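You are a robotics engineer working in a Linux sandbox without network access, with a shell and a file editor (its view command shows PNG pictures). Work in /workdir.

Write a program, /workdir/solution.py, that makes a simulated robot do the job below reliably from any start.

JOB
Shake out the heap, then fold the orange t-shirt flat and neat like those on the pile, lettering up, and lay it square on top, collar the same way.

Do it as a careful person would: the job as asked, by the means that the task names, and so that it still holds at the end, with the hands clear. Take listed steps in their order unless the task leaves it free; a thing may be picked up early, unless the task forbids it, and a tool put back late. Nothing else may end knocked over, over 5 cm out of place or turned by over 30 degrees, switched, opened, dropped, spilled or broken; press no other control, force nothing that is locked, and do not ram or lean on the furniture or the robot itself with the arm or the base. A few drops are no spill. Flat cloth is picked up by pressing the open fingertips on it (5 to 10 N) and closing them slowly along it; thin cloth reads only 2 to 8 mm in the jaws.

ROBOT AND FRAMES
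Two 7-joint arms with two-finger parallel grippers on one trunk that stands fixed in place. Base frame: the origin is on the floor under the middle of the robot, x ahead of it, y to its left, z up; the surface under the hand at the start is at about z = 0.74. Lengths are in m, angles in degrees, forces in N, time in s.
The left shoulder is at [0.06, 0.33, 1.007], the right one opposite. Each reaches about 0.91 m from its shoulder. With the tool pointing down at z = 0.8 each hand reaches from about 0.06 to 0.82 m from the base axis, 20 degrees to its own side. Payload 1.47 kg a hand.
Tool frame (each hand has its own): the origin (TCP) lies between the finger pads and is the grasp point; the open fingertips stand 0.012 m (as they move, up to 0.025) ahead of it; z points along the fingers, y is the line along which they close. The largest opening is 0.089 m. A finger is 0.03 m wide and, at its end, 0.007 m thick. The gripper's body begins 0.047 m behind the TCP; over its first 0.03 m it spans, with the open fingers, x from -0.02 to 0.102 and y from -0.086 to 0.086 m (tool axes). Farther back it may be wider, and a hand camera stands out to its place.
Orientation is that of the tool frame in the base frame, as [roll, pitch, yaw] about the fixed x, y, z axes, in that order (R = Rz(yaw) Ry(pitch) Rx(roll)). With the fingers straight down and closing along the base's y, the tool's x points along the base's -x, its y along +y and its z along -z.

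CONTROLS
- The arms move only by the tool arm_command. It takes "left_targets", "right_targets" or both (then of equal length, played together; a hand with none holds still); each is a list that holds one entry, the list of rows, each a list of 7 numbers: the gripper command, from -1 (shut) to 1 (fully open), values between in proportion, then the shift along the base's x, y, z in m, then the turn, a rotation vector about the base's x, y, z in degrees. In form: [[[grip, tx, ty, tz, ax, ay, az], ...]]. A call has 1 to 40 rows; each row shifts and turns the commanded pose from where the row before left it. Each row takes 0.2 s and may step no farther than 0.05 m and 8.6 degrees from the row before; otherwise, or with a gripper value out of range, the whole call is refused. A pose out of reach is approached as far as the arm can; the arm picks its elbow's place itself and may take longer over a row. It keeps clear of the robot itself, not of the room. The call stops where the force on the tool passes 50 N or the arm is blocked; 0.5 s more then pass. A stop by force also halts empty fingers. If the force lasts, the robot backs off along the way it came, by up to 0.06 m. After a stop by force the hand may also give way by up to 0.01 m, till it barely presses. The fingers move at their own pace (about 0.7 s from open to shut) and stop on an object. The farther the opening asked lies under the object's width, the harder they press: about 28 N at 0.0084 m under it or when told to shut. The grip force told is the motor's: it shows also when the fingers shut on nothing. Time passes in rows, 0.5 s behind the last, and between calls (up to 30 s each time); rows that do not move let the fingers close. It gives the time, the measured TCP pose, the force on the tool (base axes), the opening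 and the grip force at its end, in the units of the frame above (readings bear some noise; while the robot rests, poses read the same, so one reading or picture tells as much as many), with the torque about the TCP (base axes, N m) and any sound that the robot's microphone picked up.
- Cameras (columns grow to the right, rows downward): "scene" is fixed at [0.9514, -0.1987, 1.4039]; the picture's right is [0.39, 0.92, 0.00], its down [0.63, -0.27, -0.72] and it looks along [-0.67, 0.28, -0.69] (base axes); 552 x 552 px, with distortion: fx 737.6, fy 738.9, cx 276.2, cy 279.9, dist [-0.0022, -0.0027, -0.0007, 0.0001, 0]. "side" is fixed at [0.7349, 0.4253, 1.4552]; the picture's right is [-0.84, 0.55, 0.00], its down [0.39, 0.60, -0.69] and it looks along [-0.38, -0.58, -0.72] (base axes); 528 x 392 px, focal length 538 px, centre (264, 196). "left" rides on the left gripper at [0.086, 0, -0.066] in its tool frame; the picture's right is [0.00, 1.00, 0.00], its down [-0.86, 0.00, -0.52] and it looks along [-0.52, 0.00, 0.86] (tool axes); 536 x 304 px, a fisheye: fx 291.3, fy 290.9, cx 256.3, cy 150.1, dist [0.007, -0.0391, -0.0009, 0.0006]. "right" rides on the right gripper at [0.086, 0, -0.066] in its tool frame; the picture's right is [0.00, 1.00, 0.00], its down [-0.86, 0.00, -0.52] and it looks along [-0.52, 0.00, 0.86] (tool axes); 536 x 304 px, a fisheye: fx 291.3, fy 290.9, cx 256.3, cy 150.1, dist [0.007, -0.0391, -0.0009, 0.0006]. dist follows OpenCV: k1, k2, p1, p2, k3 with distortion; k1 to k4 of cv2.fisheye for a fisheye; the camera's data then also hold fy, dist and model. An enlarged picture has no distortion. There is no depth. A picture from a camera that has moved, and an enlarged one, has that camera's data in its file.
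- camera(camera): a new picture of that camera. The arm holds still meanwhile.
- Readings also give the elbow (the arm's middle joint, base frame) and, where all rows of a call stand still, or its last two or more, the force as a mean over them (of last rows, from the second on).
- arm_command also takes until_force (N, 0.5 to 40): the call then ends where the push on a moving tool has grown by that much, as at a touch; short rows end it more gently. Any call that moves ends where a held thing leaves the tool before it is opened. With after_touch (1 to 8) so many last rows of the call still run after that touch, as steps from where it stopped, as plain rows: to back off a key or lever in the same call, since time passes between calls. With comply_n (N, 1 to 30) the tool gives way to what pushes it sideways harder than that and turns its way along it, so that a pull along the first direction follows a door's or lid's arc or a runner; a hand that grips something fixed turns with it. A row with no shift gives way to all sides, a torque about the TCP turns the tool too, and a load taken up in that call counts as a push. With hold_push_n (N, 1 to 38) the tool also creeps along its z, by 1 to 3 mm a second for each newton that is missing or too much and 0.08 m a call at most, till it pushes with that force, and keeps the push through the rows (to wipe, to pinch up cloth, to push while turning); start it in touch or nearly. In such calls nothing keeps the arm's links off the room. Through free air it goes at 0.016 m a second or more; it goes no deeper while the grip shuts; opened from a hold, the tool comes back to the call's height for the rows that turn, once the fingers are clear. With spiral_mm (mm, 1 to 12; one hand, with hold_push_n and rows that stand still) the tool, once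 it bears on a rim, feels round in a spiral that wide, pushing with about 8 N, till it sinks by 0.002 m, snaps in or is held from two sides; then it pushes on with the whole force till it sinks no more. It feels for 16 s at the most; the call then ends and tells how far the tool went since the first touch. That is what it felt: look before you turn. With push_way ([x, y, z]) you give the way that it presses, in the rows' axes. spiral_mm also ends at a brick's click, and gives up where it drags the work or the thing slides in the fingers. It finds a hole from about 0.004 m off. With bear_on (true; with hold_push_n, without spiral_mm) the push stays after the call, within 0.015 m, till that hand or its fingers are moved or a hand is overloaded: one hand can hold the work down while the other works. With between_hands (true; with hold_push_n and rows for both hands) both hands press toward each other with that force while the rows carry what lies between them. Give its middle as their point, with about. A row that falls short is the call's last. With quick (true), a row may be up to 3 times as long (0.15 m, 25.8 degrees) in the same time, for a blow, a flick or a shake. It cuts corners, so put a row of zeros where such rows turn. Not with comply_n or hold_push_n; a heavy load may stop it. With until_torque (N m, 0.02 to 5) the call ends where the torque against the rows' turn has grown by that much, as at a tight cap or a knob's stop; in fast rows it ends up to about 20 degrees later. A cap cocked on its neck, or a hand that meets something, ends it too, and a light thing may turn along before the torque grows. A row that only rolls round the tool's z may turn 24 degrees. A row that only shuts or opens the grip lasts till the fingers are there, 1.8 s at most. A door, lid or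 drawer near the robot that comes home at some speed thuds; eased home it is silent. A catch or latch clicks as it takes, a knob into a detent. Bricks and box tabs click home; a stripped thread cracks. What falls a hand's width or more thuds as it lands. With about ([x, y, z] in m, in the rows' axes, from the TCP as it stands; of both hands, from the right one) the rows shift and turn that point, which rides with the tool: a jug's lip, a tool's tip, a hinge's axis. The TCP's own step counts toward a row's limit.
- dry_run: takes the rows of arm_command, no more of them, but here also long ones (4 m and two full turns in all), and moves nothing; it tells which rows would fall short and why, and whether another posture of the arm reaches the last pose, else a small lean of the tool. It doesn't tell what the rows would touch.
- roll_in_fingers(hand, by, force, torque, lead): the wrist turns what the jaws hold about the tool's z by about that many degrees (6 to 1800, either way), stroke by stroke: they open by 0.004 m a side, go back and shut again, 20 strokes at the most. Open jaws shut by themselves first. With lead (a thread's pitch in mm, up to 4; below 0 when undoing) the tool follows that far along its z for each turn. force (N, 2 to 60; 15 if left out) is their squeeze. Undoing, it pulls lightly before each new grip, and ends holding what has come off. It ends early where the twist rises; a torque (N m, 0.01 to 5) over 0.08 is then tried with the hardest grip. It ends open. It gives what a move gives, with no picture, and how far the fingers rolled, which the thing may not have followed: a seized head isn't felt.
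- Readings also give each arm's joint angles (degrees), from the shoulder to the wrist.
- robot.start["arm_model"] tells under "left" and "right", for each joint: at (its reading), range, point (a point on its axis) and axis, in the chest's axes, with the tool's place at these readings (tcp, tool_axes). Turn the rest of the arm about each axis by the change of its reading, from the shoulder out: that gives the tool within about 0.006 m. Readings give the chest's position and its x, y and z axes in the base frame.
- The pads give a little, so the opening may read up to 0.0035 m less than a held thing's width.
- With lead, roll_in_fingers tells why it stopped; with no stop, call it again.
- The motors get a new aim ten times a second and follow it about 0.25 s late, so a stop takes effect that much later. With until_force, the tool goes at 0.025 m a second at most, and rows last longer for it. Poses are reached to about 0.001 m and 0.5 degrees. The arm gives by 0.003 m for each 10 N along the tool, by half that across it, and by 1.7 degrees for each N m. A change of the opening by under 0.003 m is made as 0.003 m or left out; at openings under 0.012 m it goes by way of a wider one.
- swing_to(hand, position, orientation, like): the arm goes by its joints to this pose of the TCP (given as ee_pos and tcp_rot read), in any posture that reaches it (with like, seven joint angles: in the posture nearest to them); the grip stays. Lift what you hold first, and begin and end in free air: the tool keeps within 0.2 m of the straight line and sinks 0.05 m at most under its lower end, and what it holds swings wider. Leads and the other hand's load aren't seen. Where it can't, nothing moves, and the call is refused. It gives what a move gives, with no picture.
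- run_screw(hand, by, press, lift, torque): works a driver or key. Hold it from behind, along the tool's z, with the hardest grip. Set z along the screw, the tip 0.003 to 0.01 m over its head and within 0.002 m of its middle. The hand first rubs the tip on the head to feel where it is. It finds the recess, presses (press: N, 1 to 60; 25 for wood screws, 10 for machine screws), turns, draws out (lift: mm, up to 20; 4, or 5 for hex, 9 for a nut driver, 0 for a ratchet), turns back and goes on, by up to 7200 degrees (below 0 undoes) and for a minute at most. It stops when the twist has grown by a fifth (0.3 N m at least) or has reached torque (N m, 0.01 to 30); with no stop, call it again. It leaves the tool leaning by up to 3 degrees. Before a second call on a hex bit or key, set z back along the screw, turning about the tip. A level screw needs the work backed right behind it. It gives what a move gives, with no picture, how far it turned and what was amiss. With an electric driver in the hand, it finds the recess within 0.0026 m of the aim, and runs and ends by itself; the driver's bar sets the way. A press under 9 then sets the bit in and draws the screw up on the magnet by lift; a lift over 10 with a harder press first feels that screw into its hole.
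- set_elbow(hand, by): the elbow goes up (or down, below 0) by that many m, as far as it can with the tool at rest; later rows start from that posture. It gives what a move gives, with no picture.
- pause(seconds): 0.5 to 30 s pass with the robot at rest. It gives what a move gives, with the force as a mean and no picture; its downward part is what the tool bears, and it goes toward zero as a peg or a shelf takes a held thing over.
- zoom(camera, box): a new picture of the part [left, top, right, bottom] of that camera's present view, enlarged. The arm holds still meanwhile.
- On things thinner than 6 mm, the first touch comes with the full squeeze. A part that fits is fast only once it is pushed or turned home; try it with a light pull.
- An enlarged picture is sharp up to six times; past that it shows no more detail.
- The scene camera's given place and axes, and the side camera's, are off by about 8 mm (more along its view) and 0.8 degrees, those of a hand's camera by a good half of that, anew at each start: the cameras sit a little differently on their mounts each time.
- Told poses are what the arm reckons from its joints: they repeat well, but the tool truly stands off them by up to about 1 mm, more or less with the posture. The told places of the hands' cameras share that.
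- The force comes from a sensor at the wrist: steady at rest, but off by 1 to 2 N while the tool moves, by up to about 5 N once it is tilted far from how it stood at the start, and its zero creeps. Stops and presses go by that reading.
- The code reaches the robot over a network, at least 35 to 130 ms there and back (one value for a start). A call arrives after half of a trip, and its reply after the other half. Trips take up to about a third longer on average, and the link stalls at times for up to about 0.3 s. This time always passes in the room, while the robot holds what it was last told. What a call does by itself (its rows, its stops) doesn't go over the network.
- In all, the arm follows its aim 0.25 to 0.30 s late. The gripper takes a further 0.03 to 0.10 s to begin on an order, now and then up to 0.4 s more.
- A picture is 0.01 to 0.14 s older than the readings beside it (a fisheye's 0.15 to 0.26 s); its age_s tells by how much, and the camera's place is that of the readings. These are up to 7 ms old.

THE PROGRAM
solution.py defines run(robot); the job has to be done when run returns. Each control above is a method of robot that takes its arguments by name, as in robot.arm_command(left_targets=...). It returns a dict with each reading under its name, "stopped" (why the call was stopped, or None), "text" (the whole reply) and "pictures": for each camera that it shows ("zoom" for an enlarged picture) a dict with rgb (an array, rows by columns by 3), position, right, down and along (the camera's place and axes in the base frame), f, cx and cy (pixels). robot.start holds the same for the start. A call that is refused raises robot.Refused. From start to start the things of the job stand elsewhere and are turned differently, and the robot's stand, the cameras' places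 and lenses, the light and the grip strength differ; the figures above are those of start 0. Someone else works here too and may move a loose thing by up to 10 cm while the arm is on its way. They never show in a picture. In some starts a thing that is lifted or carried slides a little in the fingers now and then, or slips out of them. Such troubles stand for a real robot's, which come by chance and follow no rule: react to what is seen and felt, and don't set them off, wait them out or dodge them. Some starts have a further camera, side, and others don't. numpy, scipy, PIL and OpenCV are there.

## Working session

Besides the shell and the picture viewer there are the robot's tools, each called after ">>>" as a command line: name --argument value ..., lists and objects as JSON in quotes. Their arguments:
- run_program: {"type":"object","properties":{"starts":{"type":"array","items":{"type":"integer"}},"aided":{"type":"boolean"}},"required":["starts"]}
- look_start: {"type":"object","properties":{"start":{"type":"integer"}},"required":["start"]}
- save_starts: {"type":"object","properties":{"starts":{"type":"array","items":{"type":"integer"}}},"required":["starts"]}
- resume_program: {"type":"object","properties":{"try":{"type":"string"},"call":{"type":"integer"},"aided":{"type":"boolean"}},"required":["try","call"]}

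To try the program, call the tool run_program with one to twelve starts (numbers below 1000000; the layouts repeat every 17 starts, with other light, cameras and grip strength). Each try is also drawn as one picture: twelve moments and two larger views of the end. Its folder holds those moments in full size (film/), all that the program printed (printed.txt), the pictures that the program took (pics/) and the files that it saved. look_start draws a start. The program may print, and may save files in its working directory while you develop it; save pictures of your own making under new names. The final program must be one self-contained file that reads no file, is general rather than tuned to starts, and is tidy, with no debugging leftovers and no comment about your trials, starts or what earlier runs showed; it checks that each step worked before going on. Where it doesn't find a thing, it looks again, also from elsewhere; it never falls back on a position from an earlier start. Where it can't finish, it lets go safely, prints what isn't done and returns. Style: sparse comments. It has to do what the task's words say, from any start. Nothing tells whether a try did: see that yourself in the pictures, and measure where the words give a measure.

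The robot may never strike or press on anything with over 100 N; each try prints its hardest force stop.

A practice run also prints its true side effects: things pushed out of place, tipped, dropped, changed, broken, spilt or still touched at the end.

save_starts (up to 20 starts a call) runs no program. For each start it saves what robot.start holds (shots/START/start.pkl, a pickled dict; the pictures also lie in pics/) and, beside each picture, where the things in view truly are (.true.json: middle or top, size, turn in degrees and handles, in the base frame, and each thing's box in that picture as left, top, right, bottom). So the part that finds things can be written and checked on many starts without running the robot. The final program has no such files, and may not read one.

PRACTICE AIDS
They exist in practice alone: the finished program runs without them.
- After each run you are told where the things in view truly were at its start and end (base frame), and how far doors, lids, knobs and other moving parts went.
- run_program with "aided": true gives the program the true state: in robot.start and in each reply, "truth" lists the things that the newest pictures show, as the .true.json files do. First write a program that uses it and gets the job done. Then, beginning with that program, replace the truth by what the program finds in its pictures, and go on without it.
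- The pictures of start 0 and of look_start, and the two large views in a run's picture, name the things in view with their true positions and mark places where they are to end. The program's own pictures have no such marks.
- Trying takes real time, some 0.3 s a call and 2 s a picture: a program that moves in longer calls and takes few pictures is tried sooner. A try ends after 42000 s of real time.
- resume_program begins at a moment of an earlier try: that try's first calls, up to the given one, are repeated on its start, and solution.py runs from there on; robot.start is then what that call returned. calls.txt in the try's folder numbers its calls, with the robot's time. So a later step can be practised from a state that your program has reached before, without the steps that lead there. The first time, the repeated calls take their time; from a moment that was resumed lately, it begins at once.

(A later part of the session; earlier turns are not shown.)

```bash
cd /workdir; ls; ls src dev; wc -l src/*.py; cat dev/build.sh
```

```text
dev
pics
runs
shots
solution.py
src
start0
v
dev:
base.py
brief.sh
brief2.sh
build.sh
calls4.pkl
e1.py
e2.py
e3.py
e4.py
fake4.py
fitik.py
kin.py
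mock.py
mock2.py
mocks.sh
replay4.py
sheet.py
sol004.py
vis.py

src:
a_arms.py
b_eyes.py
c_job.py
v_ghost.py
v_ghost2.py
y_ghost.py
z_dev.py
  266 src/a_arms.py
  286 src/b_eyes.py
  402 src/c_job.py
    3 src/v_ghost.py
    4 src/v_ghost2.py
   67 src/y_ghost.py
  128 src/z_dev.py
 1156 total
#!/bin/bash
cd /workdir/src; cat a_arms.py b_eyes.py c_job.py "$@" > ../solution.py
```

```bash
cd /workdir; cat src/a_arms.py
```

```text
"""Shake out a heaped t-shirt, fold it like those on the pile, and lay it on top of them."""
import cv2
import numpy as np
from scipy import ndimage
from scipy.spatial.transform import Rotation

HANDS = ("left", "right")
SIDE = {"left": 1, "right": -1}
OTHER = {"left": "right", "right": "left"}
OPEN, SHUT = 0.089, 0.0
TABLE = 0.74
REACH = 0.625
ELBOW_Y = -0.41
MAST = np.array([-0.09, 0.0])
USUAL = {"left": np.array([35.0, 0, 0, 60, 0, 98, 20]), "right": np.array([41.0, 45, -81, 55, 47, 108, -18])}


class Trouble(Exception):
    """A step did not go as planned."""


def norm(v):
    return np.linalg.norm(v, axis=-1)


def unit(v):
    return np.asarray(v, float) / max(norm(v), 1e-9)


def heading(degrees):
    return np.array([np.cos(np.radians(degrees)), np.sin(np.radians(degrees))])


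def bearing(v):
    return float(np.degrees(np.arctan2(v[1], v[0])))


def wrap(degrees, period=360.0):
    return (degrees + period / 2) % period - period / 2


def turned(degrees):
    return cv2.Rodrigues(np.radians(np.asarray(degrees, float)))[0]


def turn_between(a, b):
    return Rotation.from_matrix(b @ a.T).as_rotvec(degrees=True)


def pose(p, yaw, lean=(0, 0), width=np.nan):
    """x, y, z, the fingers' lean toward x and y, the bearing of the camera's side, the opening (nan keeps it)."""
    return np.r_[p, lean, yaw, width]


def rotation(s):
    return turned([s[4], -s[3], 0]) @ turned([0, 0, s[5]]) * [1, -1, -1]


class Chain:
    """One arm's kinematics, to foresee its reach, its joint speeds and where its elbow goes."""

    def __init__(self, model, start):
        chest, frame = np.array(start["chest position"]), np.array(start["chest axes"])
        self.zero, self.limits = np.array(model["at"]), np.array(model["range"])
        self.points, self.tcp = np.array(model["point"]) @ frame + chest, np.array(model["tcp"]) @ frame + chest
        self.axes, self.frame = np.array([unit(v) for v in model["axis"]]) @ frame, (np.array(model["tool_axes"]) @ frame).T
        self.shoulder = self.points[0]

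    def forward(self, q):
        r, t, points, axes = np.eye(3), np.zeros(3), [], []
        for point, axis, angle in zip(self.points, self.axes, q - self.zero):
            turn = turned(axis * angle)
            points.append(r @ point + t)
            axes.append(r @ axis)
            r, t = r @ turn, t + r @ (point - turn @ point)
        return r @ self.tcp + t, r @ self.frame, np.array(points), np.array(axes)

    def linear(self, q, s):
        tcp, frame, points, axes = self.forward(q)
        miss = np.r_[s[:3] - tcp, 0.3 * cv2.Rodrigues(rotation(s) @ frame.T)[0].ravel()]
        return np.vstack([np.cross(axes, tcp - points).T, 0.3 * axes.T]), miss

    def solve(self, q, s, rounds=40):
        for _ in range(rounds):
            jacobian, miss = self.linear(q, s)
            if norm(miss) < 1e-3:
                break
            step = np.degrees(jacobian.T @ np.linalg.solve(jacobian @ jacobian.T + 5e-5 * np.eye(6), miss))
            q = np.clip(q + step * min(1, 7 / abs(step).max()), *self.limits.T)
        return q

    def follow(self, q, path):
        return np.array([q := self.solve(q, s, 8) for s in path])

    def margins(self, q):
        """How far a posture is from the mast, joint limits and straight joints, and the right elbow from the rack, as lengths."""
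        points, axes = self.forward(q)[2:]
        angles = np.r_[abs(self.limits.T - q).min(0) - [15, 10, 15, 3, 10, 10, 0], max(q[3] - 42, 0), abs(q[5]) - 10]
        rack = [(points[3] - 0.12 * axes[3])[1] - ELBOW_Y, 0.003 * (q[1] - 22)] if self.shoulder[1] < 0 else []
        return np.r_[norm(points[3, :2] - MAST) - 0.08, 0.003 * angles, rack]

    def body(self, q):
        """Eight points along the forearm, then three along the hand."""
        tcp, frame, points = self.forward(q)[:3]
        return np.vstack([np.linspace(points[3], points[5], 8), tcp - np.outer([0.1, 0.17, 0.25], frame[:, 2])])

    def swivels(self, q, s):
        """Other postures for the same pose, with the elbow ever further to either side."""
        for way in (1, -1):
            other, last = q, way * np.linalg.svd(self.linear(q, s)[0])[2][-1]
            for _ in range(6):
                idle = np.linalg.svd(self.linear(other, s)[0])[2][-1]
                last = idle * np.sign(idle @ last)
                other = self.solve(other + 21 * last, s)
                yield other

    def leaned(self, s):
        """The pose, leaning outward as far as its reach needs."""
        leans = s[3:5] + np.arange(0, 90, 1.0)[:, None] * unit(s[:2] - self.shoulder[:2])
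        tilt = np.radians(norm(leans))
        z = np.c_[np.radians(leans) * np.sinc(tilt / np.pi)[:, None], -np.cos(tilt)]
        wrist = s[:3] - 0.247 * z - self.shoulder
        stretch = np.hypot((wrist * z).sum(1), norm(np.cross(wrist, z)) - 0.076)
        return np.r_[s[:3], leans[np.argmin(np.maximum(stretch, REACH))], s[5:]]


class Arms:
    """Moves both hands along legs: dicts of poses by hand, with an optional row length (step) and least number of rows."""

    def __init__(self, robot):
        self.robot, self.last = robot, robot.start
        self.chain = {h: Chain(robot.start["arm_model"][h], robot.start) for h in HANDS}
        self.holding, self.at = set(), {h: pose(self.pos(h), 0, width=OPEN) for h in HANDS}
        self.resync()

    def pos(self, h):
        return np.array(self.last[h + "_ee_pos"], float)

    def rot(self, h):
        return Rotation.from_euler("xyz", self.last[h + "_tcp_rot"], degrees=True).as_matrix()

    def width(self, h):
        return self.last[h + "_width"]

    def force(self, h):
        return np.array(self.last[h + "_wrist_force"], float)

    def joints(self, h):
        return np.array(self.last[h + "_joint angles"], float)

    def here(self, h, by=(0, 0, 0), width=np.nan):
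        return np.r_[self.pos(h) + by, self.at[h][3:6], width]

    def resync(self):
        for h in HANDS:
            r = self.rot(h)
            lean = np.degrees(np.arccos(np.clip(-r[2, 2], -1, 1))) * unit(r[:2, 2])
            guess = SIDE[h] * (self.joints(h)[6] - 20)
            yaw = guess + wrap(bearing((turned([-lean[1], lean[0], 0]) @ r)[:2, 0]) - guess)
            self.at[h] = pose(self.pos(h), yaw, lean, self.at[h][6])

    def trace(self, hands, legs):
        """Closely spaced poses of the hands along each leg, and their last goals."""
        at, parts = {h: self.here(h, width=self.at[h][6]) for h in hands}, []
        for leg in legs:
            goal = {h: np.where(np.isnan(leg.get(h, at[h])), at[h], leg.get(h, at[h])) for h in hands}
            n = 2 + int(max(max(norm(way[:3]) / 0.02, abs(way[3:6]).max() / 8) for way in (goal[h] - at[h] for h in hands)))
            parts.append({h: np.array([self.chain[h].leaned(s) for s in np.linspace(at[h], goal[h], n)]) for h in hands})
            at = goal
        return parts, at

    def rows(self, hands, legs, quick):
        """Rows for each hand, slow enough for its joints."""
        longest, sharpest = (0.12, 22.0) if quick else (0.045, 7.5)
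        (parts, goals), q, paths = self.trace(hands, legs), {h: self.joints(h) for h in hands}, {h: [] for h in hands}
        self.at.update(goals)
        for leg, part in zip(legs, parts):
            efforts = []
            for h in hands:
                joints, step = self.chain[h].follow(q[h], part[h]), np.diff(part[h], axis=0)
                q[h] = joints[-1]
                efforts += [norm(step[:, :3]) / leg.get("step", longest), np.hypot(norm(step[:, 3:5]), step[:, 5]) / sharpest,
                            abs(np.diff(joints, axis=0))[:, :4].max(1) / 18, np.full(len(step), leg.get("rows", 0.5) / len(step))]
            total = np.r_[0, np.max(efforts, axis=0).cumsum()]
            marks = np.linspace(0, total[-1], int(np.ceil(total[-1] - 0.02)) + 1)[1:]
            for h in hands:
                poses = np.array([np.interp(marks, total, column) for column in part[h].T]).T
                if not leg.get("ramp"):
                    poses[:, 6] = part[h][-1, 6]
                paths[h] += list(poses)
        rows = {h: [] for h in hands}
        for h in hands:
            p, r = self.pos(h), self.rot(h)
            for s in paths[h]:
                turn = turn_between(r, rotation(s))
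                turn *= min(1.0, 1.13 * sharpest / max(norm(turn), 1e-9))
                rows[h].append(np.r_[np.clip(2 * s[6] / OPEN - 1, -1, 1), s[:3] - p, turn].tolist())
                p, r = s[:3], turned(turn) @ r
        return rows

    def move(self, *legs, guard=True, **options):
        hands = [h for h in HANDS if any(h in leg for leg in legs)]
        options["quick"] = not options
        if guard and options["quick"]:
            self.mind_elbows(legs, len(legs) == 1 and not self.holding)
        rows = self.rows(hands, legs, options["quick"])
        for k in range(0, len(rows[hands[0]]), 40):
            self.last = self.robot.arm_command(**{h + "_targets": [rows[h][k:k + 40]] for h in hands}, **options)
            stopped = self.last["stopped"]
            if stopped and "until_force" in options and "as much as was asked" in stopped:
                return
            if stopped:
                raise Trouble(stopped)
        if any(norm(self.pos(h) - self.at[h][:3]) > 0.03 for h in hands) and "hold_push_n" not in options:
            raise Trouble("a hand fell short of its place")
        if any(self.width(h) < 0.0008 for h in self.holding):
            raise Trouble("the cloth slipped out")

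    def gap(self, joints):
        """The least room left between the two arms in a series of postures."""
        left, right = (np.array([self.chain[h].body(q) for q in joints[h]]) for h in HANDS)
        apart = norm(left[:, :, None] - right[:, None])
        return min(apart[:, :, :8].min() - 0.125, apart.min() - 0.09)

    def mind_elbows(self, legs, shortcut=False):
        """Swing the arms to better postures if these legs would lead them into tight ones; with shortcut, to the first leg's end."""
        parts = self.trace(HANDS, legs)[0]
        paths = {h: np.vstack([parts[0][h][:1]] + [part[h][:0:-3][::-1] for part in parts]) for h in HANDS}
        joints = {h: self.chain[h].follow(self.joints(h), paths[h]) for h in HANDS}
        for h in sorted((h for h in HANDS if any(h in leg for leg in legs)), key=lambda h: -parts[0][h][-1, 0]):
            chain, q = self.chain[h], self.joints(h)

            def cost(own):
                margins = np.r_[np.min([chain.margins(r) for r in own], axis=0), self.gap({**joints, h: own})]
                return norm(np.maximum(0.025 - margins, 0)) + 2e-5 * norm(own[0] - q)

            now = cost(joints[h])
            if now < (0.045 if self.holding else 0.022) or h in self.holding and self.pos(h)[2] < TABLE + 0.15:
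                continue
            options = []
            for k in {0, shortcut * len(parts[0][h][:0:-3])}:
                for other in (*chain.swivels(joints[h][k], paths[h][k]), chain.solve(USUAL[h], paths[h][k])):
                    if self.gap({h: np.linspace(q, other, 8), OTHER[h]: [self.joints(OTHER[h])]}) > 0.09:
                        own = np.vstack([np.tile(other, (k, 1)), chain.follow(other, paths[h][k:])])
                        options.append((cost(own), k, own))
            best, k, own = min(options, key=lambda option: option[0], default=(now, 0, None))
            if best < now - 0.005 and self.swing(h, paths[h][k], own[0]):
                joints[h] = own

    def settle(self, h):
        """Return an arm's elbow to its usual place if it has wandered."""
        s = self.here(h)
        usual = self.chain[h].solve(USUAL[h], s)
        if norm(usual - self.joints(h)) > 25:
            self.swing(h, s, usual)

    def swing(self, h, s, q):
        angles = Rotation.from_matrix(rotation(s)).as_euler("xyz", degrees=True)
        try:
            self.last = self.robot.swing_to(hand=h, position=s[:3].tolist(), orientation=angles.tolist(), like=q.tolist())
        except self.robot.Refused:
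            return False
        if self.last["stopped"]:
            raise Trouble(self.last["stopped"])
        self.at[h] = np.r_[s[:6], self.at[h][6]]
        return True
```

```bash
cd /workdir; cat src/b_eyes.py
```

```text
ORIGIN, CELL, SHAPE = np.array([0.15, -0.45]), 0.002, (450, 600)
GRID = ORIGIN + CELL * np.stack(np.indices(SHAPE), -1)
PILE_TOP = TABLE + 0.04

# The flat shirt: u across from its middle, v up from its hem.
HEM, SLEEVE, SHOULDER, NECK = np.array([[0.175, 0], [0.268, 0.345], [0.148, 0.435], [0.055, 0.48]])
HALF = np.array([HEM, [0.172, 0.29], [0.2, 0.258], SLEEVE, SHOULDER, NECK, [0.03, 0.467]])
OUTLINE = np.vstack([HALF, HALF[::-1] * [-1, 1]])
LETTERING = np.array([0, 0.366])


def project(pic, points):
    d = np.asarray(points, float) - pic["position"]
    x, y, z = d @ pic["right"], d @ pic["down"], d @ pic["along"]
    if pic.get("model") == "fisheye":
        r = np.hypot(x, y) + 1e-12
        t = np.arctan2(r, z)
        scale, behind = t * np.polyval([*pic["dist"][::-1], 1], t * t) / r, t > 1.2
    else:
        scale, behind = 1 / np.maximum(z, 1e-3), z < 1e-3
    uv = np.stack([pic["f"] * x * scale + pic["cx"], pic.get("fy", pic["f"]) * y * scale + pic["cy"]], -1)
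    return np.where(behind[..., None], -1e4, uv)


def lookup(pic, image, points):
    uv = project(pic, points).astype(np.float32)
    return cv2.remap(image, uv[..., 0], uv[..., 1], cv2.INTER_LINEAR)


def past_fingers(pic):
    """255 where a hand's camera sees past its own open fingers."""
    right, down, along = (np.asarray(pic[k]) for k in ("right", "down", "along"))
    axes = np.array([-0.856 * down - 0.517 * along, right, -0.517 * down + 0.856 * along])
    tcp = pic["position"] - np.array([0.086, 0, -0.066]) @ axes
    image = np.full(pic["rgb"].shape[:2], 255, np.uint8)
    for s in (1, -1):
        box = [[x, s * y, z] for x in (-0.019, 0.018) for z, outer in ((0.016, 0.055), (-0.025, 0.065)) for y in (0.04, outer)]
        cv2.fillConvexPoly(image, cv2.convexHull(project(pic, tcp + np.array(box) @ axes).astype(np.int32)), 0)
    return image


def from_above(pic, z):
    """The picture on the grid at height z, and where it shows anything."""
    points = np.dstack([GRID, np.full(SHAPE, z)])
    both = lookup(pic, np.dstack([pic["rgb"], past_fingers(pic)]), points)
    return both[..., :3], both[..., 3] > 250


def orangeness(rgb):
    f = cv2.GaussianBlur(rgb.astype(np.float32), (0, 0), 0.7) + 6
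    return np.log(f[..., 0] / f[..., 2])


def cloth_and_ink(rgb, seen):
    """Orange cloth with its holes filled, and the purple print on it."""
    orange = orangeness(rgb)
    table = np.percentile(orange[seen], 25)
    cloth = ndimage.binary_opening(ndimage.binary_fill_holes((orange > table + 0.48) & seen), iterations=2)
    inner = ndimage.binary_erosion(cloth, iterations=4)
    if not inner.any():
        return cloth, inner
    blue = rgb[..., 2]
    ink = inner & (orange < np.median(orange[inner]) - 0.28) & (blue < 0.75 * np.median(blue[seen & ~cloth]))
    return cloth, ink


def largest(mask):
    labels, n = ndimage.label(mask)
    return labels == 1 + np.argmax(np.bincount(labels.ravel())[1:]) if n else mask


def sample(image, points):
    cells = np.rint((np.asarray(points) - ORIGIN) / CELL).astype(int)
    within = np.clip(cells, 0, np.array(SHAPE) - 1)
    return image[within[..., 0], within[..., 1]] * (cells == within).all(-1)


def painted(polygon):
    image = np.zeros(SHAPE, np.uint8)
    return cv2.fillPoly(image, [((polygon - ORIGIN) / CELL * 8)[:, ::-1].astype(np.int32)], 1, shift=3) > 0


def rectangle(width, length):
    return np.array([[1, -1], [1, 1], [-1, 1], [-1, -1]]) * [width / 2, length / 2]


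def densely(polygon):
    return np.vstack([np.linspace(a, b, int(norm(b - a) / 0.004) + 1, endpoint=False) for a, b in zip(polygon, np.roll(polygon, -1, 0))])


class Frame:
    """A garment's place: v runs toward its collar, u to the right of that."""

    def __init__(self, origin, angle):
        self.origin, self.angle = np.asarray(origin, float), angle
        self.axes = np.array([heading(angle - 90), heading(angle)])

    def world(self, uv):
        return self.origin + np.asarray(uv) @ self.axes

    def local(self, xy):
        return (xy - self.origin) @ self.axes.T


def match(layers, angles):
    """The frame in which the polygons of (image, polygon) layers cover the most of their images, and how much in m²."""
    cell, size, best = 3 * CELL, 121, (-np.inf, None)
    images = [cv2.resize(image.astype(np.float32), None, fx=1 / 3, fy=1 / 3, interpolation=cv2.INTER_AREA) for image, _ in layers]
    middle = (layers[0][1].max(0) + layers[0][1].min(0)) / 2
    for angle in angles:
        frame, score = Frame([0, 0], angle), 0
        for image, (_, polygon) in zip(images, layers):
            corners = (frame.world(polygon - middle) / cell + size // 2)[:, ::-1]
            kernel = cv2.fillPoly(np.zeros((size, size), np.float32), [(corners * 8).astype(np.int32)], 1, shift=3)
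            score = score + cv2.filter2D(image, -1, kernel, borderType=cv2.BORDER_CONSTANT)
        if score.max() * cell ** 2 > best[0]:
            place = ORIGIN + CELL + cell * np.array(np.unravel_index(score.argmax(), score.shape))
            best = score.max() * cell ** 2, Frame(place - frame.world(middle), angle)
    return best[1], best[0]


def table_edge(rgb, seen, outward, span, reach):
    """The first long straight edge met going outward from the middle, as its distance at the middle of the span and its slope."""
    along, out = np.meshgrid(np.arange(*span, 0.008), np.arange(*reach, CELL), indexing="ij")
    shade, slopes = np.log(cv2.GaussianBlur(rgb, (0, 0), 1) + 8.0), np.arange(-0.14, 0.15, 0.01)
    contrast = []
    for slope in slopes:
        points = (out + slope * (along - along.mean()))[..., None] * outward + along[..., None] * abs(outward[::-1])
        colours, shown = np.stack([sample(shade[..., c], points) for c in range(3)], -1), sample(seen, points)
        steps = np.ma.array(abs(colours[:, 4:] - colours[:, :-4]).sum(-1), mask=~(shown[:, 4:] & shown[:, :-4]))
        contrast.append(np.where(steps.count(0) > len(steps) / 4, np.ma.median(steps, 0).filled(0), 0))
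    contrast = np.array(contrast)
    strong = np.flatnonzero(contrast.max(0) > 0.25)
    if not len(strong):
        return reach[1], 0.0
    near = contrast[:, strong[0]:strong[0] + 7]
    i, j = np.unravel_index(near.argmax(), near.shape)
    return out[0, strong[0] + j + 2], slopes[i]


class Table:
    """The table's near and right edges, and how far each cell lies inside them."""

    def __init__(self, pic):
        rgb, seen = from_above(pic, TABLE)
        near, a = table_edge(rgb, seen, np.array([-1, 0]), (-0.2, 0.2), (-0.38, -0.19))
        right, b = table_edge(rgb, seen, np.array([0, -1]), (0.36, 0.8), (0.16, 0.37))
        self.near, self.right = -near, -right
        self.inset = np.minimum(GRID[..., 0] + near + a * GRID[..., 1], GRID[..., 1] + right + b * (GRID[..., 0] - 0.58))


class Pile:
    """The top shirt of the pile, as a rectangle with its collar ahead."""

    def __init__(self, pic, table):
        rgb, seen = from_above(pic, PILE_TOP - 0.008)
        seen &= table.inset > 0
        cloth, ink = cloth_and_ink(rgb, seen)
        signed = (2.0 * cloth - 1) * seen
        frame, score = match([(2 * signed, rectangle(0.205, 0.225)), (-signed, rectangle(0.235, 0.255))], range(-90, 90, 5))
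        own = largest(cloth & painted(frame.world(rectangle(0.24, 0.26))))
        if score < 0.04 or (ink & own).sum() < 30:
            raise Trouble("the pile isn't in view")
        (x, y), size, angle = cv2.minAreaRect(GRID[own].astype(np.float32))
        away = [x, y] - GRID[ink & own].mean(0)
        turns = max(range(4), key=lambda k: heading(angle + 90 * k) @ away)
        self.frame = Frame([x, y], wrap(angle + 90 * turns))
        self.width, self.length = size[1 - turns % 2], size[turns % 2]
        self.whole = seen[ndimage.binary_dilation(own, iterations=4)].all()
        self.corners = self.frame.world(rectangle(self.width + 0.016, self.length + 0.016))

    def hides(self, pic):
        """The cells of the table that lie under or behind the pile in this picture."""
        eye = np.asarray(pic["position"])
        behind = eye[:2] + (self.corners - eye[:2]) * (eye[2] - TABLE) / (eye[2] - PILE_TOP)
        return painted(cv2.convexHull(np.vstack([self.corners, behind]).astype(np.float32))[:, 0])


class View:
    """The shirt on the table, seen from above."""

    def __init__(self, pic, table, pile):
        rgb, seen = from_above(pic, TABLE + 0.004)
        self.seen = seen & (table.inset > -0.012) & ~pile.hides(pic)
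        cloth, ink = cloth_and_ink(rgb, self.seen)
        self.cloth = largest(cloth)
        self.ink, self.points = ink & self.cloth, GRID[self.cloth]
        self.area = len(self.points) * CELL ** 2

    def inside(self, point, inset):
        """The place a little way inside the outline near a point, and the outward bearing there."""
        far = norm(self.points - point)
        outward = unit(point - self.points[far < max(0.045, far.min() + 0.02)].mean(0))
        return point - inset * outward, bearing(outward)

    def rim_near(self, point):
        rim = GRID[self.cloth & ~ndimage.binary_erosion(self.cloth | ~self.seen)]
        return rim[np.argmin(norm(rim - point))]

    def end(self, start, way):
        """Where the cloth ends along a ray from a point on it."""
        line = start + np.arange(0, 0.6, 0.001)[:, None] * unit(way)
        return line[np.argmin(sample(self.cloth, line))]

    def place(self, outline):
        """The frame in which an outline best fits the cloth, and the share of the two that coincides."""
        layers = [((2.0 * self.cloth - 1) * self.seen, outline), (3.0 * self.ink, rectangle(0.17, 0.09) + LETTERING)]
        frame = match(layers, range(0, 360, 6))[0]
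        frame = match(layers, frame.angle + np.arange(-4, 4.1, 1))[0]
        shape = painted(frame.world(outline)) & self.seen
        return frame, (shape & self.cloth).sum() / max((shape | self.cloth).sum(), 1)

    def lettering(self, frame):
        """The middle of the print in a frame, or None where it doesn't show."""
        uv = frame.local(GRID[self.ink])
        uv = uv[(abs(uv - LETTERING) < [0.115, 0.075]).all(1)]
        return np.percentile(uv, [4, 96], axis=0).mean(0) if len(uv) > 120 else None

    def edge(self, frame, side, top):
        """The cloth's edge on one side, from the hem up to top, as a line u(v), and how far it strays from that."""
        v = np.arange(0.05, top, 0.01)
        u = np.array([frame.local(self.end(frame.world([0, k]), side * frame.axes[0]))[0] for k in v])
        line = np.poly1d(np.polyfit(v, u, 1))
        return line, np.percentile(abs(u - line(v)), 90)

    def share(self, polygon):
        shape = painted(polygon) & self.seen
        return self.cloth[shape].mean() if shape.any() else 0.0


def camera_offset(pic, tcp, axes):
    """How far a hand camera misplaces things below it, told by where it sees the other hand's open fingertips."""
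    ahead, misses = unit(axes[:2, 2]), []
    across = np.array([-ahead[1], ahead[0]])
    a, b = np.meshgrid(np.arange(-0.03, 0.03, 0.0005), np.arange(-0.03, 0.03, 0.0005), indexing="ij")
    for side in (1, -1):
        tip = tcp + axes @ [-0.015, side * (OPEN / 2 + 0.0035), 0.012]
        shifts = a[..., None] * ahead + b[..., None] * across
        red = lookup(pic, pic["rgb"], tip + np.dstack([shifts, 0 * a]))[..., 0]
        dark = largest(red < (np.percentile(red, 3) + np.median(red[-20:])) / 2)
        end = dark & (a > a[dark].max(initial=-1) - 0.003)
        if not end.any() or a[end].max() > 0.025 or np.ptp(b[end]) > 0.02:
            return None
        misses.append(a[end].max() * ahead + b[end].mean() * across)
    return np.mean(misses, 0) if norm(misses[0] - misses[1]) < 0.008 else None


class Doubled:
    """The shirt as it lies doubled along a line between two far points of its outline, after being laid down by them."""

    def __init__(self, view, middle):
        bins, self.middle, self.miss = np.arange(-0.21, 0.215, 0.01), middle, np.inf
        shown = self.profile(view.points[:, 1] - middle[1], middle[0] - view.points[:, 0], bins)
        ends = [HALF[2], SLEEVE, (SLEEVE + SHOULDER) / 2, SHOULDER, (SHOULDER + NECK) / 2, NECK]
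        for held in [(HEM * [-1, 1], end) for end in ends] + [(SLEEVE * [-1, 1], SLEEVE)]:
            for turn in (90, -90):
                line = Frame((held[0] + held[1]) / 2, bearing(held[1] - held[0]) + turn)
                along, out = line.local(densely(OUTLINE)).T
                for shift in np.arange(-0.04, 0.041, 0.01):
                    gap = shown - self.profile(along + shift, abs(out), bins)
                    for slope in (-0.12, -0.06, 0, 0.06, 0.12):
                        lag = np.clip(np.median(gap - slope * bins), -0.07, 0.03)
                        miss = np.minimum(abs(gap - slope * bins - lag), 0.04).mean() + 0.03 * abs(shift) + 0.01 * abs(slope)
                        if miss < self.miss:
                            self.miss, self.held, self.line, self.fit = miss, held, line, (shift, slope, lag)

    @staticmethod
    def profile(along, out, bins):
        near = abs(along[:, None] - bins) < 0.006
        return np.where(near, out[:, None], 0).max(0, initial=0)

    def flap(self, uv):
        return np.sign(self.line.local(uv)[1])

    def world(self, uv, flap=None):
        """Where a point of the shirt lies, or would lie if the given flap went on flat."""
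        (along, out), (shift, slope, lag) = self.line.local(uv), self.fit
        out *= flap or self.flap(uv)
        return self.middle + [-out - lag - slope * (along + shift), along + shift - slope * out]

    def exposed(self, uv):
        along, out = self.line.local(densely(OUTLINE)).T
        own = self.line.local(uv)
        return abs(own[1]) > self.profile(along, -self.flap(uv) * out, own[0] + np.array([-0.015, 0, 0.015])).max() + 0.02
```

```bash
cd /workdir; cat src/c_job.py
```

```text
WIDTH = 0.208
TIPS = 0.026
PINCH = 0.045
TUCK = 22
LOOK = pose([0.44, 0.0, 1.35], 0, (29, 0), OPEN)
PARK = pose([0.64, -0.30, 1.12], 0, width=OPEN)
MARK = pose([0.52, -0.15, 0.87], -90, (0, 40), OPEN)
HANG = {"left": np.array([0.66, 0.0]), "right": np.array([0.64, 0.06])}
TRAIL = {"left": np.array([0.40, 0.22]), "right": np.array([0.50, -0.24])}
WATCH = {"left": pose([0.55, 0.24, 1.17], 118, 18 * heading(-62), OPEN), "right": pose([0.56, -0.16, 1.17], -122, 18 * heading(58), OPEN)}
SLACK = 1.0
FULL_HANG = True


def require(good, complaint):
    if not good:
        raise Trouble(complaint)


def shaken(top, size=0.08):
    low = {h: s - [0, 0, size, 0, 0, 0, 0] for h, s in top.items()}
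    return [top, low, low, top, top, low, low, top, top]


class Hold:
    """Both hands on the cloth, placed by the middle between their fingertips and the bearing square to their line."""

    def __init__(self, spots, yaws):
        line = spots["left"] - spots["right"]
        self.middle, self.span, self.ahead = spots["right"] + line / 2, norm(line), bearing(line) - 90
        self.yaws, self.splay = {h: yaws[h] - self.ahead for h in HANDS}, dict.fromkeys(HANDS, 0)

    def leg(self, middle, height, ahead=0.0, lean=0.0, **more):
        for h in HANDS:
            outward = heading(ahead + 90 * SIDE[h])
            s = pose([*middle + outward * self.span / 2, TABLE + height], ahead + self.yaws[h], lean * heading(ahead) - self.splay[h] * outward)
            s[:3] -= TIPS * rotation(s)[:, 2]
            more[h] = s
        return more

    def carry(self, first, middle, height, ahead=0.0):
        """Lift to a first height, then go to a place, turning on the way."""
        shares = np.linspace(0, 1, int(abs(ahead - self.ahead) / 30) + 2)
        return [self.leg(self.middle + k * (middle - self.middle), first + k * (height - first), self.ahead + k * (ahead - self.ahead), step=0.09) for k in shares]

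    def lay(self, end, way, depth, drag, ahead=0.0, base=0.0, tuck=0.0):
        """Let cloth that hangs by depth touch down and trail behind the hands as they travel to the end."""
        back, travel = -way * heading(ahead), depth + drag
        tuck = min(tuck, max(0, 230 * (end[0] - 0.41)))
        return [self.leg(end + back * far, base + height, ahead, -way * tuck * share, **more) for far, height, share, more in (
            (travel, depth + 0.025, 0.5, {"step": 0.09}), (travel, depth + 0.025, 0.5, {"rows": 3}), (travel - 0.025, depth - 0.005, 0.5, {}),
            (0.06, 0.037, 1, {"step": 0.065}), (0, 0.014, 1, {"step": 0.035}))]


class Job:
    def __init__(self, robot):
        self.robot, self.arms = robot, Arms(robot)
        self.offset, self.folds, self.trailing = np.zeros(2), 0, 1
        self.pile = self.table = None

    def picture(self):
        pic = self.robot.zoom(camera="left", box=[106, 0, 406, 300])["pictures"]["zoom"]
        return {**pic, "position": np.asarray(pic["position"]) - [*self.offset, 0]}

    def begin(self):
        """Bring the right elbow away from the rack, check the camera, and find the table's edges and the pile."""
        arms = self.arms
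        arms.move({"right": pose([0.58, -0.12, arms.pos("right")[2]], 160), "left": pose([0.45, 0.22, 1.15], -130)}, guard=False)
        s = pose([0.58, -0.18, 1.1], 0)
        arms.swing("right", s, arms.chain["right"].solve(np.array([85.0, 50, -85, 85, 55, 85, 0]), s))
        arms.resync()
        for aside in ([0, 0], [0.14, -0.02], [-0.1, -0.02]):
            arms.move({"left": LOOK, "right": MARK + [*aside, 0, 0, 0, 0, 0]})
            offset = camera_offset(self.picture(), arms.pos("right"), arms.rot("right"))
            if offset is not None:
                self.offset = offset
                break
        arms.move({"right": PARK})
        self.table = Table(self.picture())
        self.find_pile()

    def look_at(self, y):
        self.arms.move({"left": LOOK + [0, y, 0, 0, 0, 0, 0], "right": PARK})
        for h in HANDS:
            self.arms.settle(h)
        return self.picture()

    def find_pile(self):
        for y in ([self.pile.frame.origin[1]] if self.pile else []) + [0.36, 0.55, 0.15]:
            try:
                pile = Pile(self.look_at(y), self.table)
                self.pile = pile if pile.whole else Pile(self.look_at(pile.frame.origin[1]), self.table)
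                break
            except Trouble:
                if self.arms.last["stopped"]:
                    raise
        else:
            raise Trouble("the pile wasn't found")
        self.lane = self.table.right, self.pile.corners[:, 1].min()
        self.centre = min(np.mean(self.lane), self.lane[0] + 0.275)
        self.free = (self.table.inset > 0.02) & (ndimage.distance_transform_edt(~painted(self.pile.corners)) * CELL > 0.025)

    def survey(self):
        return View(self.look_at(0), self.table, self.pile)

    def tip(self, view, way):
        """The outermost place in a direction where the cloth can be pinched, and its outward bearing."""
        points = GRID[view.cloth & self.free]
        require(len(points) > 50, "no cloth in view")
        return view.inside(points[np.argmax(points @ way)], 0.02)

    def stance(self, h, spot, yaw, lift, opening, tilt=0.0):
        """The pose with both fingertips at a height over a spot; it tilts about their line as far as the reach needs."""
        out = spot - self.arms.chain[h].shoulder[:2]
        way = heading(yaw) * np.sign(heading(yaw) @ out or 1)
        tilt = np.radians(next((t for t in np.arange(tilt, 45) if norm(out - 0.27 * np.sin(np.radians(t)) * way) < 0.69), 45))
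        ahead = 0.0265 - 1.6 * opening ** 2
        place = spot - way * (ahead * np.sin(tilt) - 0.012 * np.cos(tilt) * min(1, tilt / 0.2))
        return pose([*place, TABLE + ahead * np.cos(tilt) + 0.012 * np.sin(tilt) + lift], yaw, np.degrees(tilt) * way, opening)

    def within_reach(self, h, spot, yaw):
        """A yaw near the wanted one from which the hand can tilt toward a far spot."""
        out = spot - self.arms.chain[h].shoulder[:2]
        off = wrap(yaw - bearing(out), 180)
        return yaw - off + np.clip(off, -40, 40) if norm(out) > 0.7 else yaw

    def pinch(self, spots, yaws, then=(), tilts=None, aside=None):
        """Press the open fingertips on the cloth and close them along it."""
        arms = self.arms
        above, down = ({h: self.stance(h, spots[h], yaws[h], lift, PINCH, tilts[h] if tilts else 0.0) for h in spots} for lift in (0.09, 0.005))
        legs = [{**above, **(aside or {})}, {**down, "step": 0.045}]
        arms.mind_elbows([*legs, *then], shortcut=True)
        arms.move(*legs, guard=False)
        arms.move({**{h: arms.here(h) for h in spots}, "rows": 2}, {**{h: arms.here(h, width=SHUT) for h in spots}, "rows": 4, "ramp": True}, hold_push_n=7)
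        if any(arms.width(h) > 0.018 for h in spots):
            arms.move({h: arms.here(h, width=SHUT) for h in spots}, hold_push_n=7)
        arms.holding |= {h for h in spots if arms.width(h) > 0.0015}
        require(arms.holding >= set(spots), "a pinch missed the cloth")

    def hold_for(self, points):
        """Which hand takes which of two points, closing across their line with its camera outward."""
        spots = dict(zip(HANDS, sorted(points, key=lambda p: -bearing(p))))
        ahead = bearing(spots["left"] - spots["right"]) - 90
        ahead = wrap(ahead)
        yaws = {h: self.within_reach(h, spots[h], np.clip(ahead + 90 * SIDE[h], -125, 125)) for h in HANDS}
        hold = Hold(spots, yaws)
        hold.yaws, hold.ahead = {h: yaws[h] - ahead for h in HANDS}, ahead
        return spots, yaws, hold

    def let_go(self, onward=np.zeros(2), hands=HANDS):
        """Open and leave onward, so that the pinched ridge falls flat in that direction."""
        arms = self.arms
        arms.holding -= set(hands)
        arms.move(*[{**{h: arms.here(h, [*far * onward, up], width) for h in hands}, "rows": 2}
                    for far, up, width in ((0, 0, 0.028), (0.035, 0.022, 0.032), (0.04, 0.11, 0.05))], guard=False)

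    def hang_length(self, h):
        """How far the shirt hangs below a hand, as the other hand's camera sees it."""
        pic, top = self.robot.camera(camera=OTHER[h])["pictures"][OTHER[h]], self.arms.pos(h)
        across = heading(bearing(top[:2] - pic["position"][:2]) + 90)
        depth, aside = np.meshgrid(np.arange(0, 0.64, CELL), np.arange(-0.16, 0.16, CELL), indexing="ij")
        cloth = orangeness(lookup(pic, pic["rgb"], top + np.dstack([aside[..., None] * across, -depth]))) > 0.65
        return float(np.clip(depth[largest(ndimage.binary_opening(cloth, iterations=2))].max(initial=0), 0.3, 0.6))

    def take_lowest(self, h):
        """Shake the shirt by one hand, trail its lowest point on the table, and pinch that with the other."""
        arms, other = self.arms, OTHER[h]

        def held(place, height, **more):
            return {h: pose([*place, TABLE + height], 90 * SIDE[h]), **more}

        hang = held(HANG[h], 0.64)
        arms.move({h: arms.here(h, [0, 0, 0.12])}, {**hang, other: WATCH[other], "step": 0.1}, *shaken(hang), {**hang, "rows": 2})
        length, way = self.hang_length(h), unit(HANG[h] - TRAIL[h])
        arms.move(held(HANG[h], length, step=0.1), held(HANG[h] - 0.13 * way, length - 0.08, step=0.08), held(TRAIL[h], 0.58 * length, step=0.08))
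        for height in (0.3 * length, None):
            spot, outward = self.tip(View(self.robot.camera(camera=other)["pictures"][other], self.table, self.pile), way)
            if norm(spot - TRAIL[h]) > 0.22:
                break
            require(height, "the shirt's lowest point lies under the hand")
            arms.move(held(TRAIL[h] - 0.04 * way, height, step=0.06))
        yaw = bearing(way) + np.clip(wrap(outward - bearing(way)), -40, 40)
        self.pinch({other: spot}, {other: self.within_reach(other, spot, yaw)})
        return length

    def untangle(self, view):
        """Pass the shirt from hand to hand by its lowest point until the two hold it stretched from corner to corner."""
        arms = self.arms
        if not arms.holding:
            require(view.area, "no cloth in view")
            middle = view.points.mean(0)
            spot, outward = self.tip(view, unit(view.points[np.argmax(norm(view.points - middle))] - middle))
            h = "right" if spot[1] < 0.12 else "left"
            self.pinch({h: spot}, {h: self.within_reach(h, spot, wrap(outward, 180))}, aside={OTHER[h]: WATCH["left"] if h == "right" else PARK})
        h, place = min(arms.holding), np.array([0.6, 0.0])
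        for turn in range(6):
            length = self.take_lowest(h)
            if turn and length > 0.48:
                hold = Hold({g: arms.pos(g)[:2] for g in HANDS}, {g: arms.at[g][5] for g in HANDS})
                hold.yaws, hold.span = {g: 90 * SIDE[g] for g in HANDS}, max(0.3, length - 0.11)
                arms.move({g: arms.here(g, [0, 0, 0.08]) for g in HANDS}, hold.leg(place, 0.45, step=0.09))
                hold.span = 0.62
                arms.move(hold.leg(place, 0.45), until_force=3.0)
                hold.span = norm(arms.pos("left") - arms.pos("right")) - 0.012
                if hold.span > 0.485:
                    return hold
                hold.span -= 0.1
                arms.move(hold.leg(place, 0.45))
            arms.holding.discard(h)
            arms.move({h: arms.here(h, width=OPEN), "rows": 2}, {h: arms.here(h, [0, 0.03 * SIDE[h], 0.06])}, guard=False)
            h = OTHER[h]
        raise Trouble("the shirt stays tangled")

    def lay_doubled(self, hold):
        """Lay the stretched shirt down, and find two points that will hang it flat."""
        span = hold.span
        end = np.array([0.74, max(self.centre, self.table.right + span / 2)])
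        legs = shaken(hold.leg(np.array([0.55, end[1]]), 0.45)) + hold.lay(end, 1, 0.33, 0.08)[:-1]
        hold.span -= 0.06
        self.arms.move(*legs, hold.leg(end, 0.05, step=0.04))
        self.let_go()
        view = self.survey()
        doubled = Doubled(view, end)
        require(doubled.miss < 0.018 * SLACK, "the shirt's corners can't be made out")

        def find(uv):
            place = doubled.world(uv)
            if min(norm(uv - p) for p in doubled.held) < 0.01:
                return self.tip(view, np.array([0, np.sign(place[1] - end[1])]))[0]
            if doubled.exposed(uv):
                return view.inside(view.rim_near(place), 0.022)[0]

        for hem, top in ((HEM * [-1, 1], SHOULDER * [-1, 1]), (HEM, SHOULDER), (HEM, SLEEVE * [-1, 1]), (HEM * [-1, 1], SLEEVE)):
            points = [find(hem), find(top)]
            if all(p is not None and sample(self.free, p) for p in points):
                if hem[0] * top[0] < 0:
                    spots, yaws, hold = self.hold_for(points)
                    self.pinch(spots, yaws)
                    hold.span = 0.5
                    self.arms.move(*hold.carry(0.1, np.array([0.6, 0.0]), 0.45))
                    return hold
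                printed = (norm(GRID[view.ink] - doubled.world(LETTERING)) < 0.08).sum() > 60
                face_up = printed == (doubled.flap(LETTERING) == doubled.flap(top))
                return self.spread(points, doubled.world(np.array([0, 0.3]), doubled.flap(top)), face_up)
        raise Trouble("the shirt's corners are covered")

    def spread(self, points, body, face_up):
        """Hang the shirt by the hem and shoulder of one side, shake it, and lay it flat across the lane with its print up."""
        spots, yaws, hold = self.hold_for(points)
        beyond = (body - hold.middle) @ heading(hold.ahead) > 0
        way = -1 if beyond == face_up else 1
        y = self.centre + (-0.015 if spots["left"] is points[1] else 0.015)
        lift = hold.leg(hold.middle, 0.08, hold.ahead)
        hold.span, place = 0.385, np.array([0.55, y])
        rise = [lift, *hold.carry(0.2, place, 0.48)[1:]]
        end = np.array([0.71 if way > 0 else 0.38, y])
        self.pinch(spots, yaws, rise + hold.lay(end, way, 0.41, 0.08, tuck=14))
        self.folds, self.trailing = 0, -way
        self.arms.move(*rise)
        hold.span = 0.46
        self.arms.move(hold.leg(place, 0.48), until_force=2.5)
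        hold.span = norm(self.arms.pos("left") - self.arms.pos("right")) - 0.012
        self.arms.move(*shaken(hold.leg(place, 0.5)), *hold.lay(end, way, 0.41, 0.08, tuck=14))
        self.let_go(way * heading(0))

    def spread_again(self, view):
        """From a shirt that lies roughly open, hang it by its clearer side; False if neither is clear."""
        frame, overlap = view.place(OUTLINE)
        options = []
        for side in (1, -1):
            corner = unit(frame.world(HEM * [side, 1]) - frame.world([side * 0.1, 0.075]))
            near = view.points[norm(view.points - frame.world(HEM * [side, 1])) < 0.07]
            if len(near):
                found = [near[np.argmax(near @ corner)], view.rim_near(frame.world(SHOULDER * [side, 1]))]
                points = [view.inside(found[0], 0.028)[0], view.inside(found[1], 0.02)[0]]
                miss = norm(found - frame.world([HEM * [side, 1], SHOULDER * [side, 1]])).sum()
                if sample(self.free, points).all():
                    options.append((miss + 0.06 * (1 - view.share(frame.world(HALF[1:5] * [side, 1]))), points))
        if overlap < 0.6 or not options or min(miss for miss, _ in options) > 0.09:
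            return False
        self.spread(min(options, key=lambda o: o[0])[1], frame.world([0, 0.24]), view.lettering(frame) is not None)
        return True

    def fold_line(self, view):
        """The two ends of the next side fold, if the shirt lies fit for it."""
        outline, clipped = OUTLINE, OUTLINE.copy()
        if self.folds:
            clipped[:, 0] = np.minimum(clipped[:, 0], WIDTH / 2)
            frame = max((view.place(clipped * [s, 1]) for s in (1, -1)), key=lambda fit: fit[1])[0]
        else:
            frame = view.place(outline)[0]
        side = 1 if frame.axes[0, 0] * self.trailing > 0 else -1
        middle, (edge, stray) = view.lettering(frame), view.edge(frame, side, 0.22)
        require(middle is not None, "the print isn't up")
        require(abs(frame.axes[0, 0]) > 0.9, "the shirt lies askew")
        require(stray < 0.008 * SLACK and view.share(frame.world(HALF[1:5] * [side, 1])) > 0.5 / SLACK, "the side isn't spread out")
        hem, top = edge(0.03) - side * (HEM[0] - WIDTH / 2), middle[0] + side * WIDTH / 2
        if self.folds:
            first, stray = view.edge(frame, -side, 0.41)
            require(stray < 0.008 * SLACK and abs(first(0.03) + side * WIDTH - hem) < 0.025 * SLACK
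                    and abs(first(0.43) + side * WIDTH - top) < 0.02 * SLACK, "the first fold isn't straight")
            hem, top = first(np.array([0.03, 0.43])) + side * WIDTH
        a, b = frame.world([[hem, 0.03], [top, 0.43]])
        ends = view.end((a + b) / 2, a - b), view.end((a + b) / 2, b - a)
        require(abs(norm(ends[0] - ends[1]) - 0.456) < 0.025 * SLACK and abs(hem - top) < 0.03 * SLACK, "the shirt isn't smooth")
        up = unit(b - a)
        points = [ends[0] + 0.024 * up, ends[1] - 0.024 * up]
        for _ in range(8):
            points = [p if sample(self.free, p) else p + 0.004 * s * up for p, s in zip(points, (1, -1))]
        require(sample(self.free, points).all(), "the shirt lies over an edge")
        return points

    def fold_side(self, points):
        """Lift the shirt along a fold line and lay it down again so that the side and sleeve end up beneath."""
        spots, yaws, hold = self.hold_for(points)
        way, ahead = self.trailing, hold.ahead
        if self.folds or not FULL_HANG:
            legs = [hold.leg(hold.middle - way * 0.015 * heading(ahead), 0.04, ahead), *hold.lay(hold.middle, way, 0.16, 0.015, ahead, tuck=TUCK)]
        else:
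            ahead, end = 0, np.array([0.545 + 0.105 * way, self.centre + (-0.01 if spots["left"] is points[1] else 0.01)])
            legs = [hold.leg(hold.middle - way * 0.015 * heading(hold.ahead), 0.04, hold.ahead), *hold.lay(end, way, 0.365, 0.06, tuck=TUCK)]
        self.pinch(spots, yaws, legs)
        self.folds, self.trailing = self.folds + 1, -way
        self.arms.move(*legs)
        self.let_go(way * heading(ahead))

    def middle_line(self, view):
        """The frame of the folded strip at its middle, and its width there, if it lies fit to be folded in half."""
        frame = view.place(np.clip(OUTLINE, [-WIDTH / 2, 0], [WIDTH / 2, 1]))[0]
        middle = view.lettering(frame)
        (right, a), (left, b) = (view.edge(frame, side, 0.41) for side in (1, -1))
        require(middle is not None and abs((right + left)(0.37) / 2 - middle[0]) < 0.018 * SLACK, "the print isn't in the middle")
        require(max(a, b) < 0.008 * SLACK and (abs((right - left)([0.03, 0.43]) - WIDTH) < 0.02 * SLACK).all(), "the sides aren't straight")
        a, b = frame.world([[(right + left)(v) / 2, v] for v in (0, 0.48)])
        frame = Frame(a, bearing(b - a))
        u, v = frame.local(view.points).T
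        hem, top = np.percentile(v, [0.5, 99.7])
        require(abs(top - hem - 0.47) < 0.025 * SLACK and abs(u).max() < WIDTH / 2 + 0.022 * SLACK, "something sticks out")
        return Frame(frame.world([0, (hem + top) / 2 - 0.006]), frame.angle), (right - left)(0.24)

    def stack(self, frame, width):
        """Lift the strip by its middle, so that it hangs folded in half, and lay it on the pile."""
        self.find_pile()
        spots = {h: frame.world([-SIDE[h] * (width / 2 - 0.015), 0]) for h in HANDS}
        ahead = wrap(frame.angle)
        yaws = dict.fromkeys(HANDS, ahead - 90 * np.sign(ahead))
        yaws["right"] += np.clip(10 - self.pile.frame.angle, 0, 36) * (ahead > 0)
        hold = Hold(spots, yaws)
        hold.ahead, hold.yaws = ahead, {h: yaws[h] - ahead for h in HANDS}
        hold.splay = tilts = {h: 16 * (spots[h][0] < frame.origin[0]) for h in HANDS}
        pile = self.pile.frame
        end = pile.world([0, -0.122 + 0.012])
        spare = 0.885 - norm(pile.world([hold.span / 2, 0.115]) - self.arms.chain["right"].shoulder[:2])
        legs = hold.lay(end, -1, 0.225, np.clip(spare, 0, 0.035), pile.angle, PILE_TOP - TABLE)
        legs = hold.carry(0.28, pile.world([0.03, 0.06]), 0.31, pile.angle) + legs
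        self.pinch(spots, yaws, legs, tilts)
        self.folds = 0
        self.arms.move(*legs)
        self.let_go(-pile.axes[1])
        self.look_at(pile.origin[1])
        return True

    def advance(self):
        """Take the next step that the shirt's state calls for; True once it lies on the pile."""
        view = None
        if not self.arms.holding:
            view = self.survey()
            try:
                plan = self.middle_line(view) if self.folds == 2 else self.fold_line(view) if view.area > 0.09 else None
            except Trouble:
                plan = None
            if plan is not None:
                return self.stack(*plan) if self.folds == 2 else self.fold_side(plan)
            if view.area > 0.1 and self.folds < 2 and self.spread_again(view):
                return False
        self.folds = 0
        hold = self.untangle(view)
        for _ in range(2):
            hold = hold and self.lay_doubled(hold)
        return False

    def recover(self):
        """After trouble, keep at most one hand on the cloth, and only if the shirt is off the table already."""
        arms = self.arms
        arms.last = self.robot.pause(seconds=0.8)
        arms.resync()
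        keep = [h for h in HANDS if h in arms.holding and arms.width(h) > 0.0015 and arms.pos(h)[2] > TABLE + 0.12][:1]
        self.let_go(hands=[h for h in HANDS if h not in keep])


def run(robot):
    job = Job(robot)
    job.begin()
    for _ in range(14):
        try:
            if job.advance():
                print("The shirt lies folded on the pile.")
                return
        except Trouble as trouble:
            job.recover()
```

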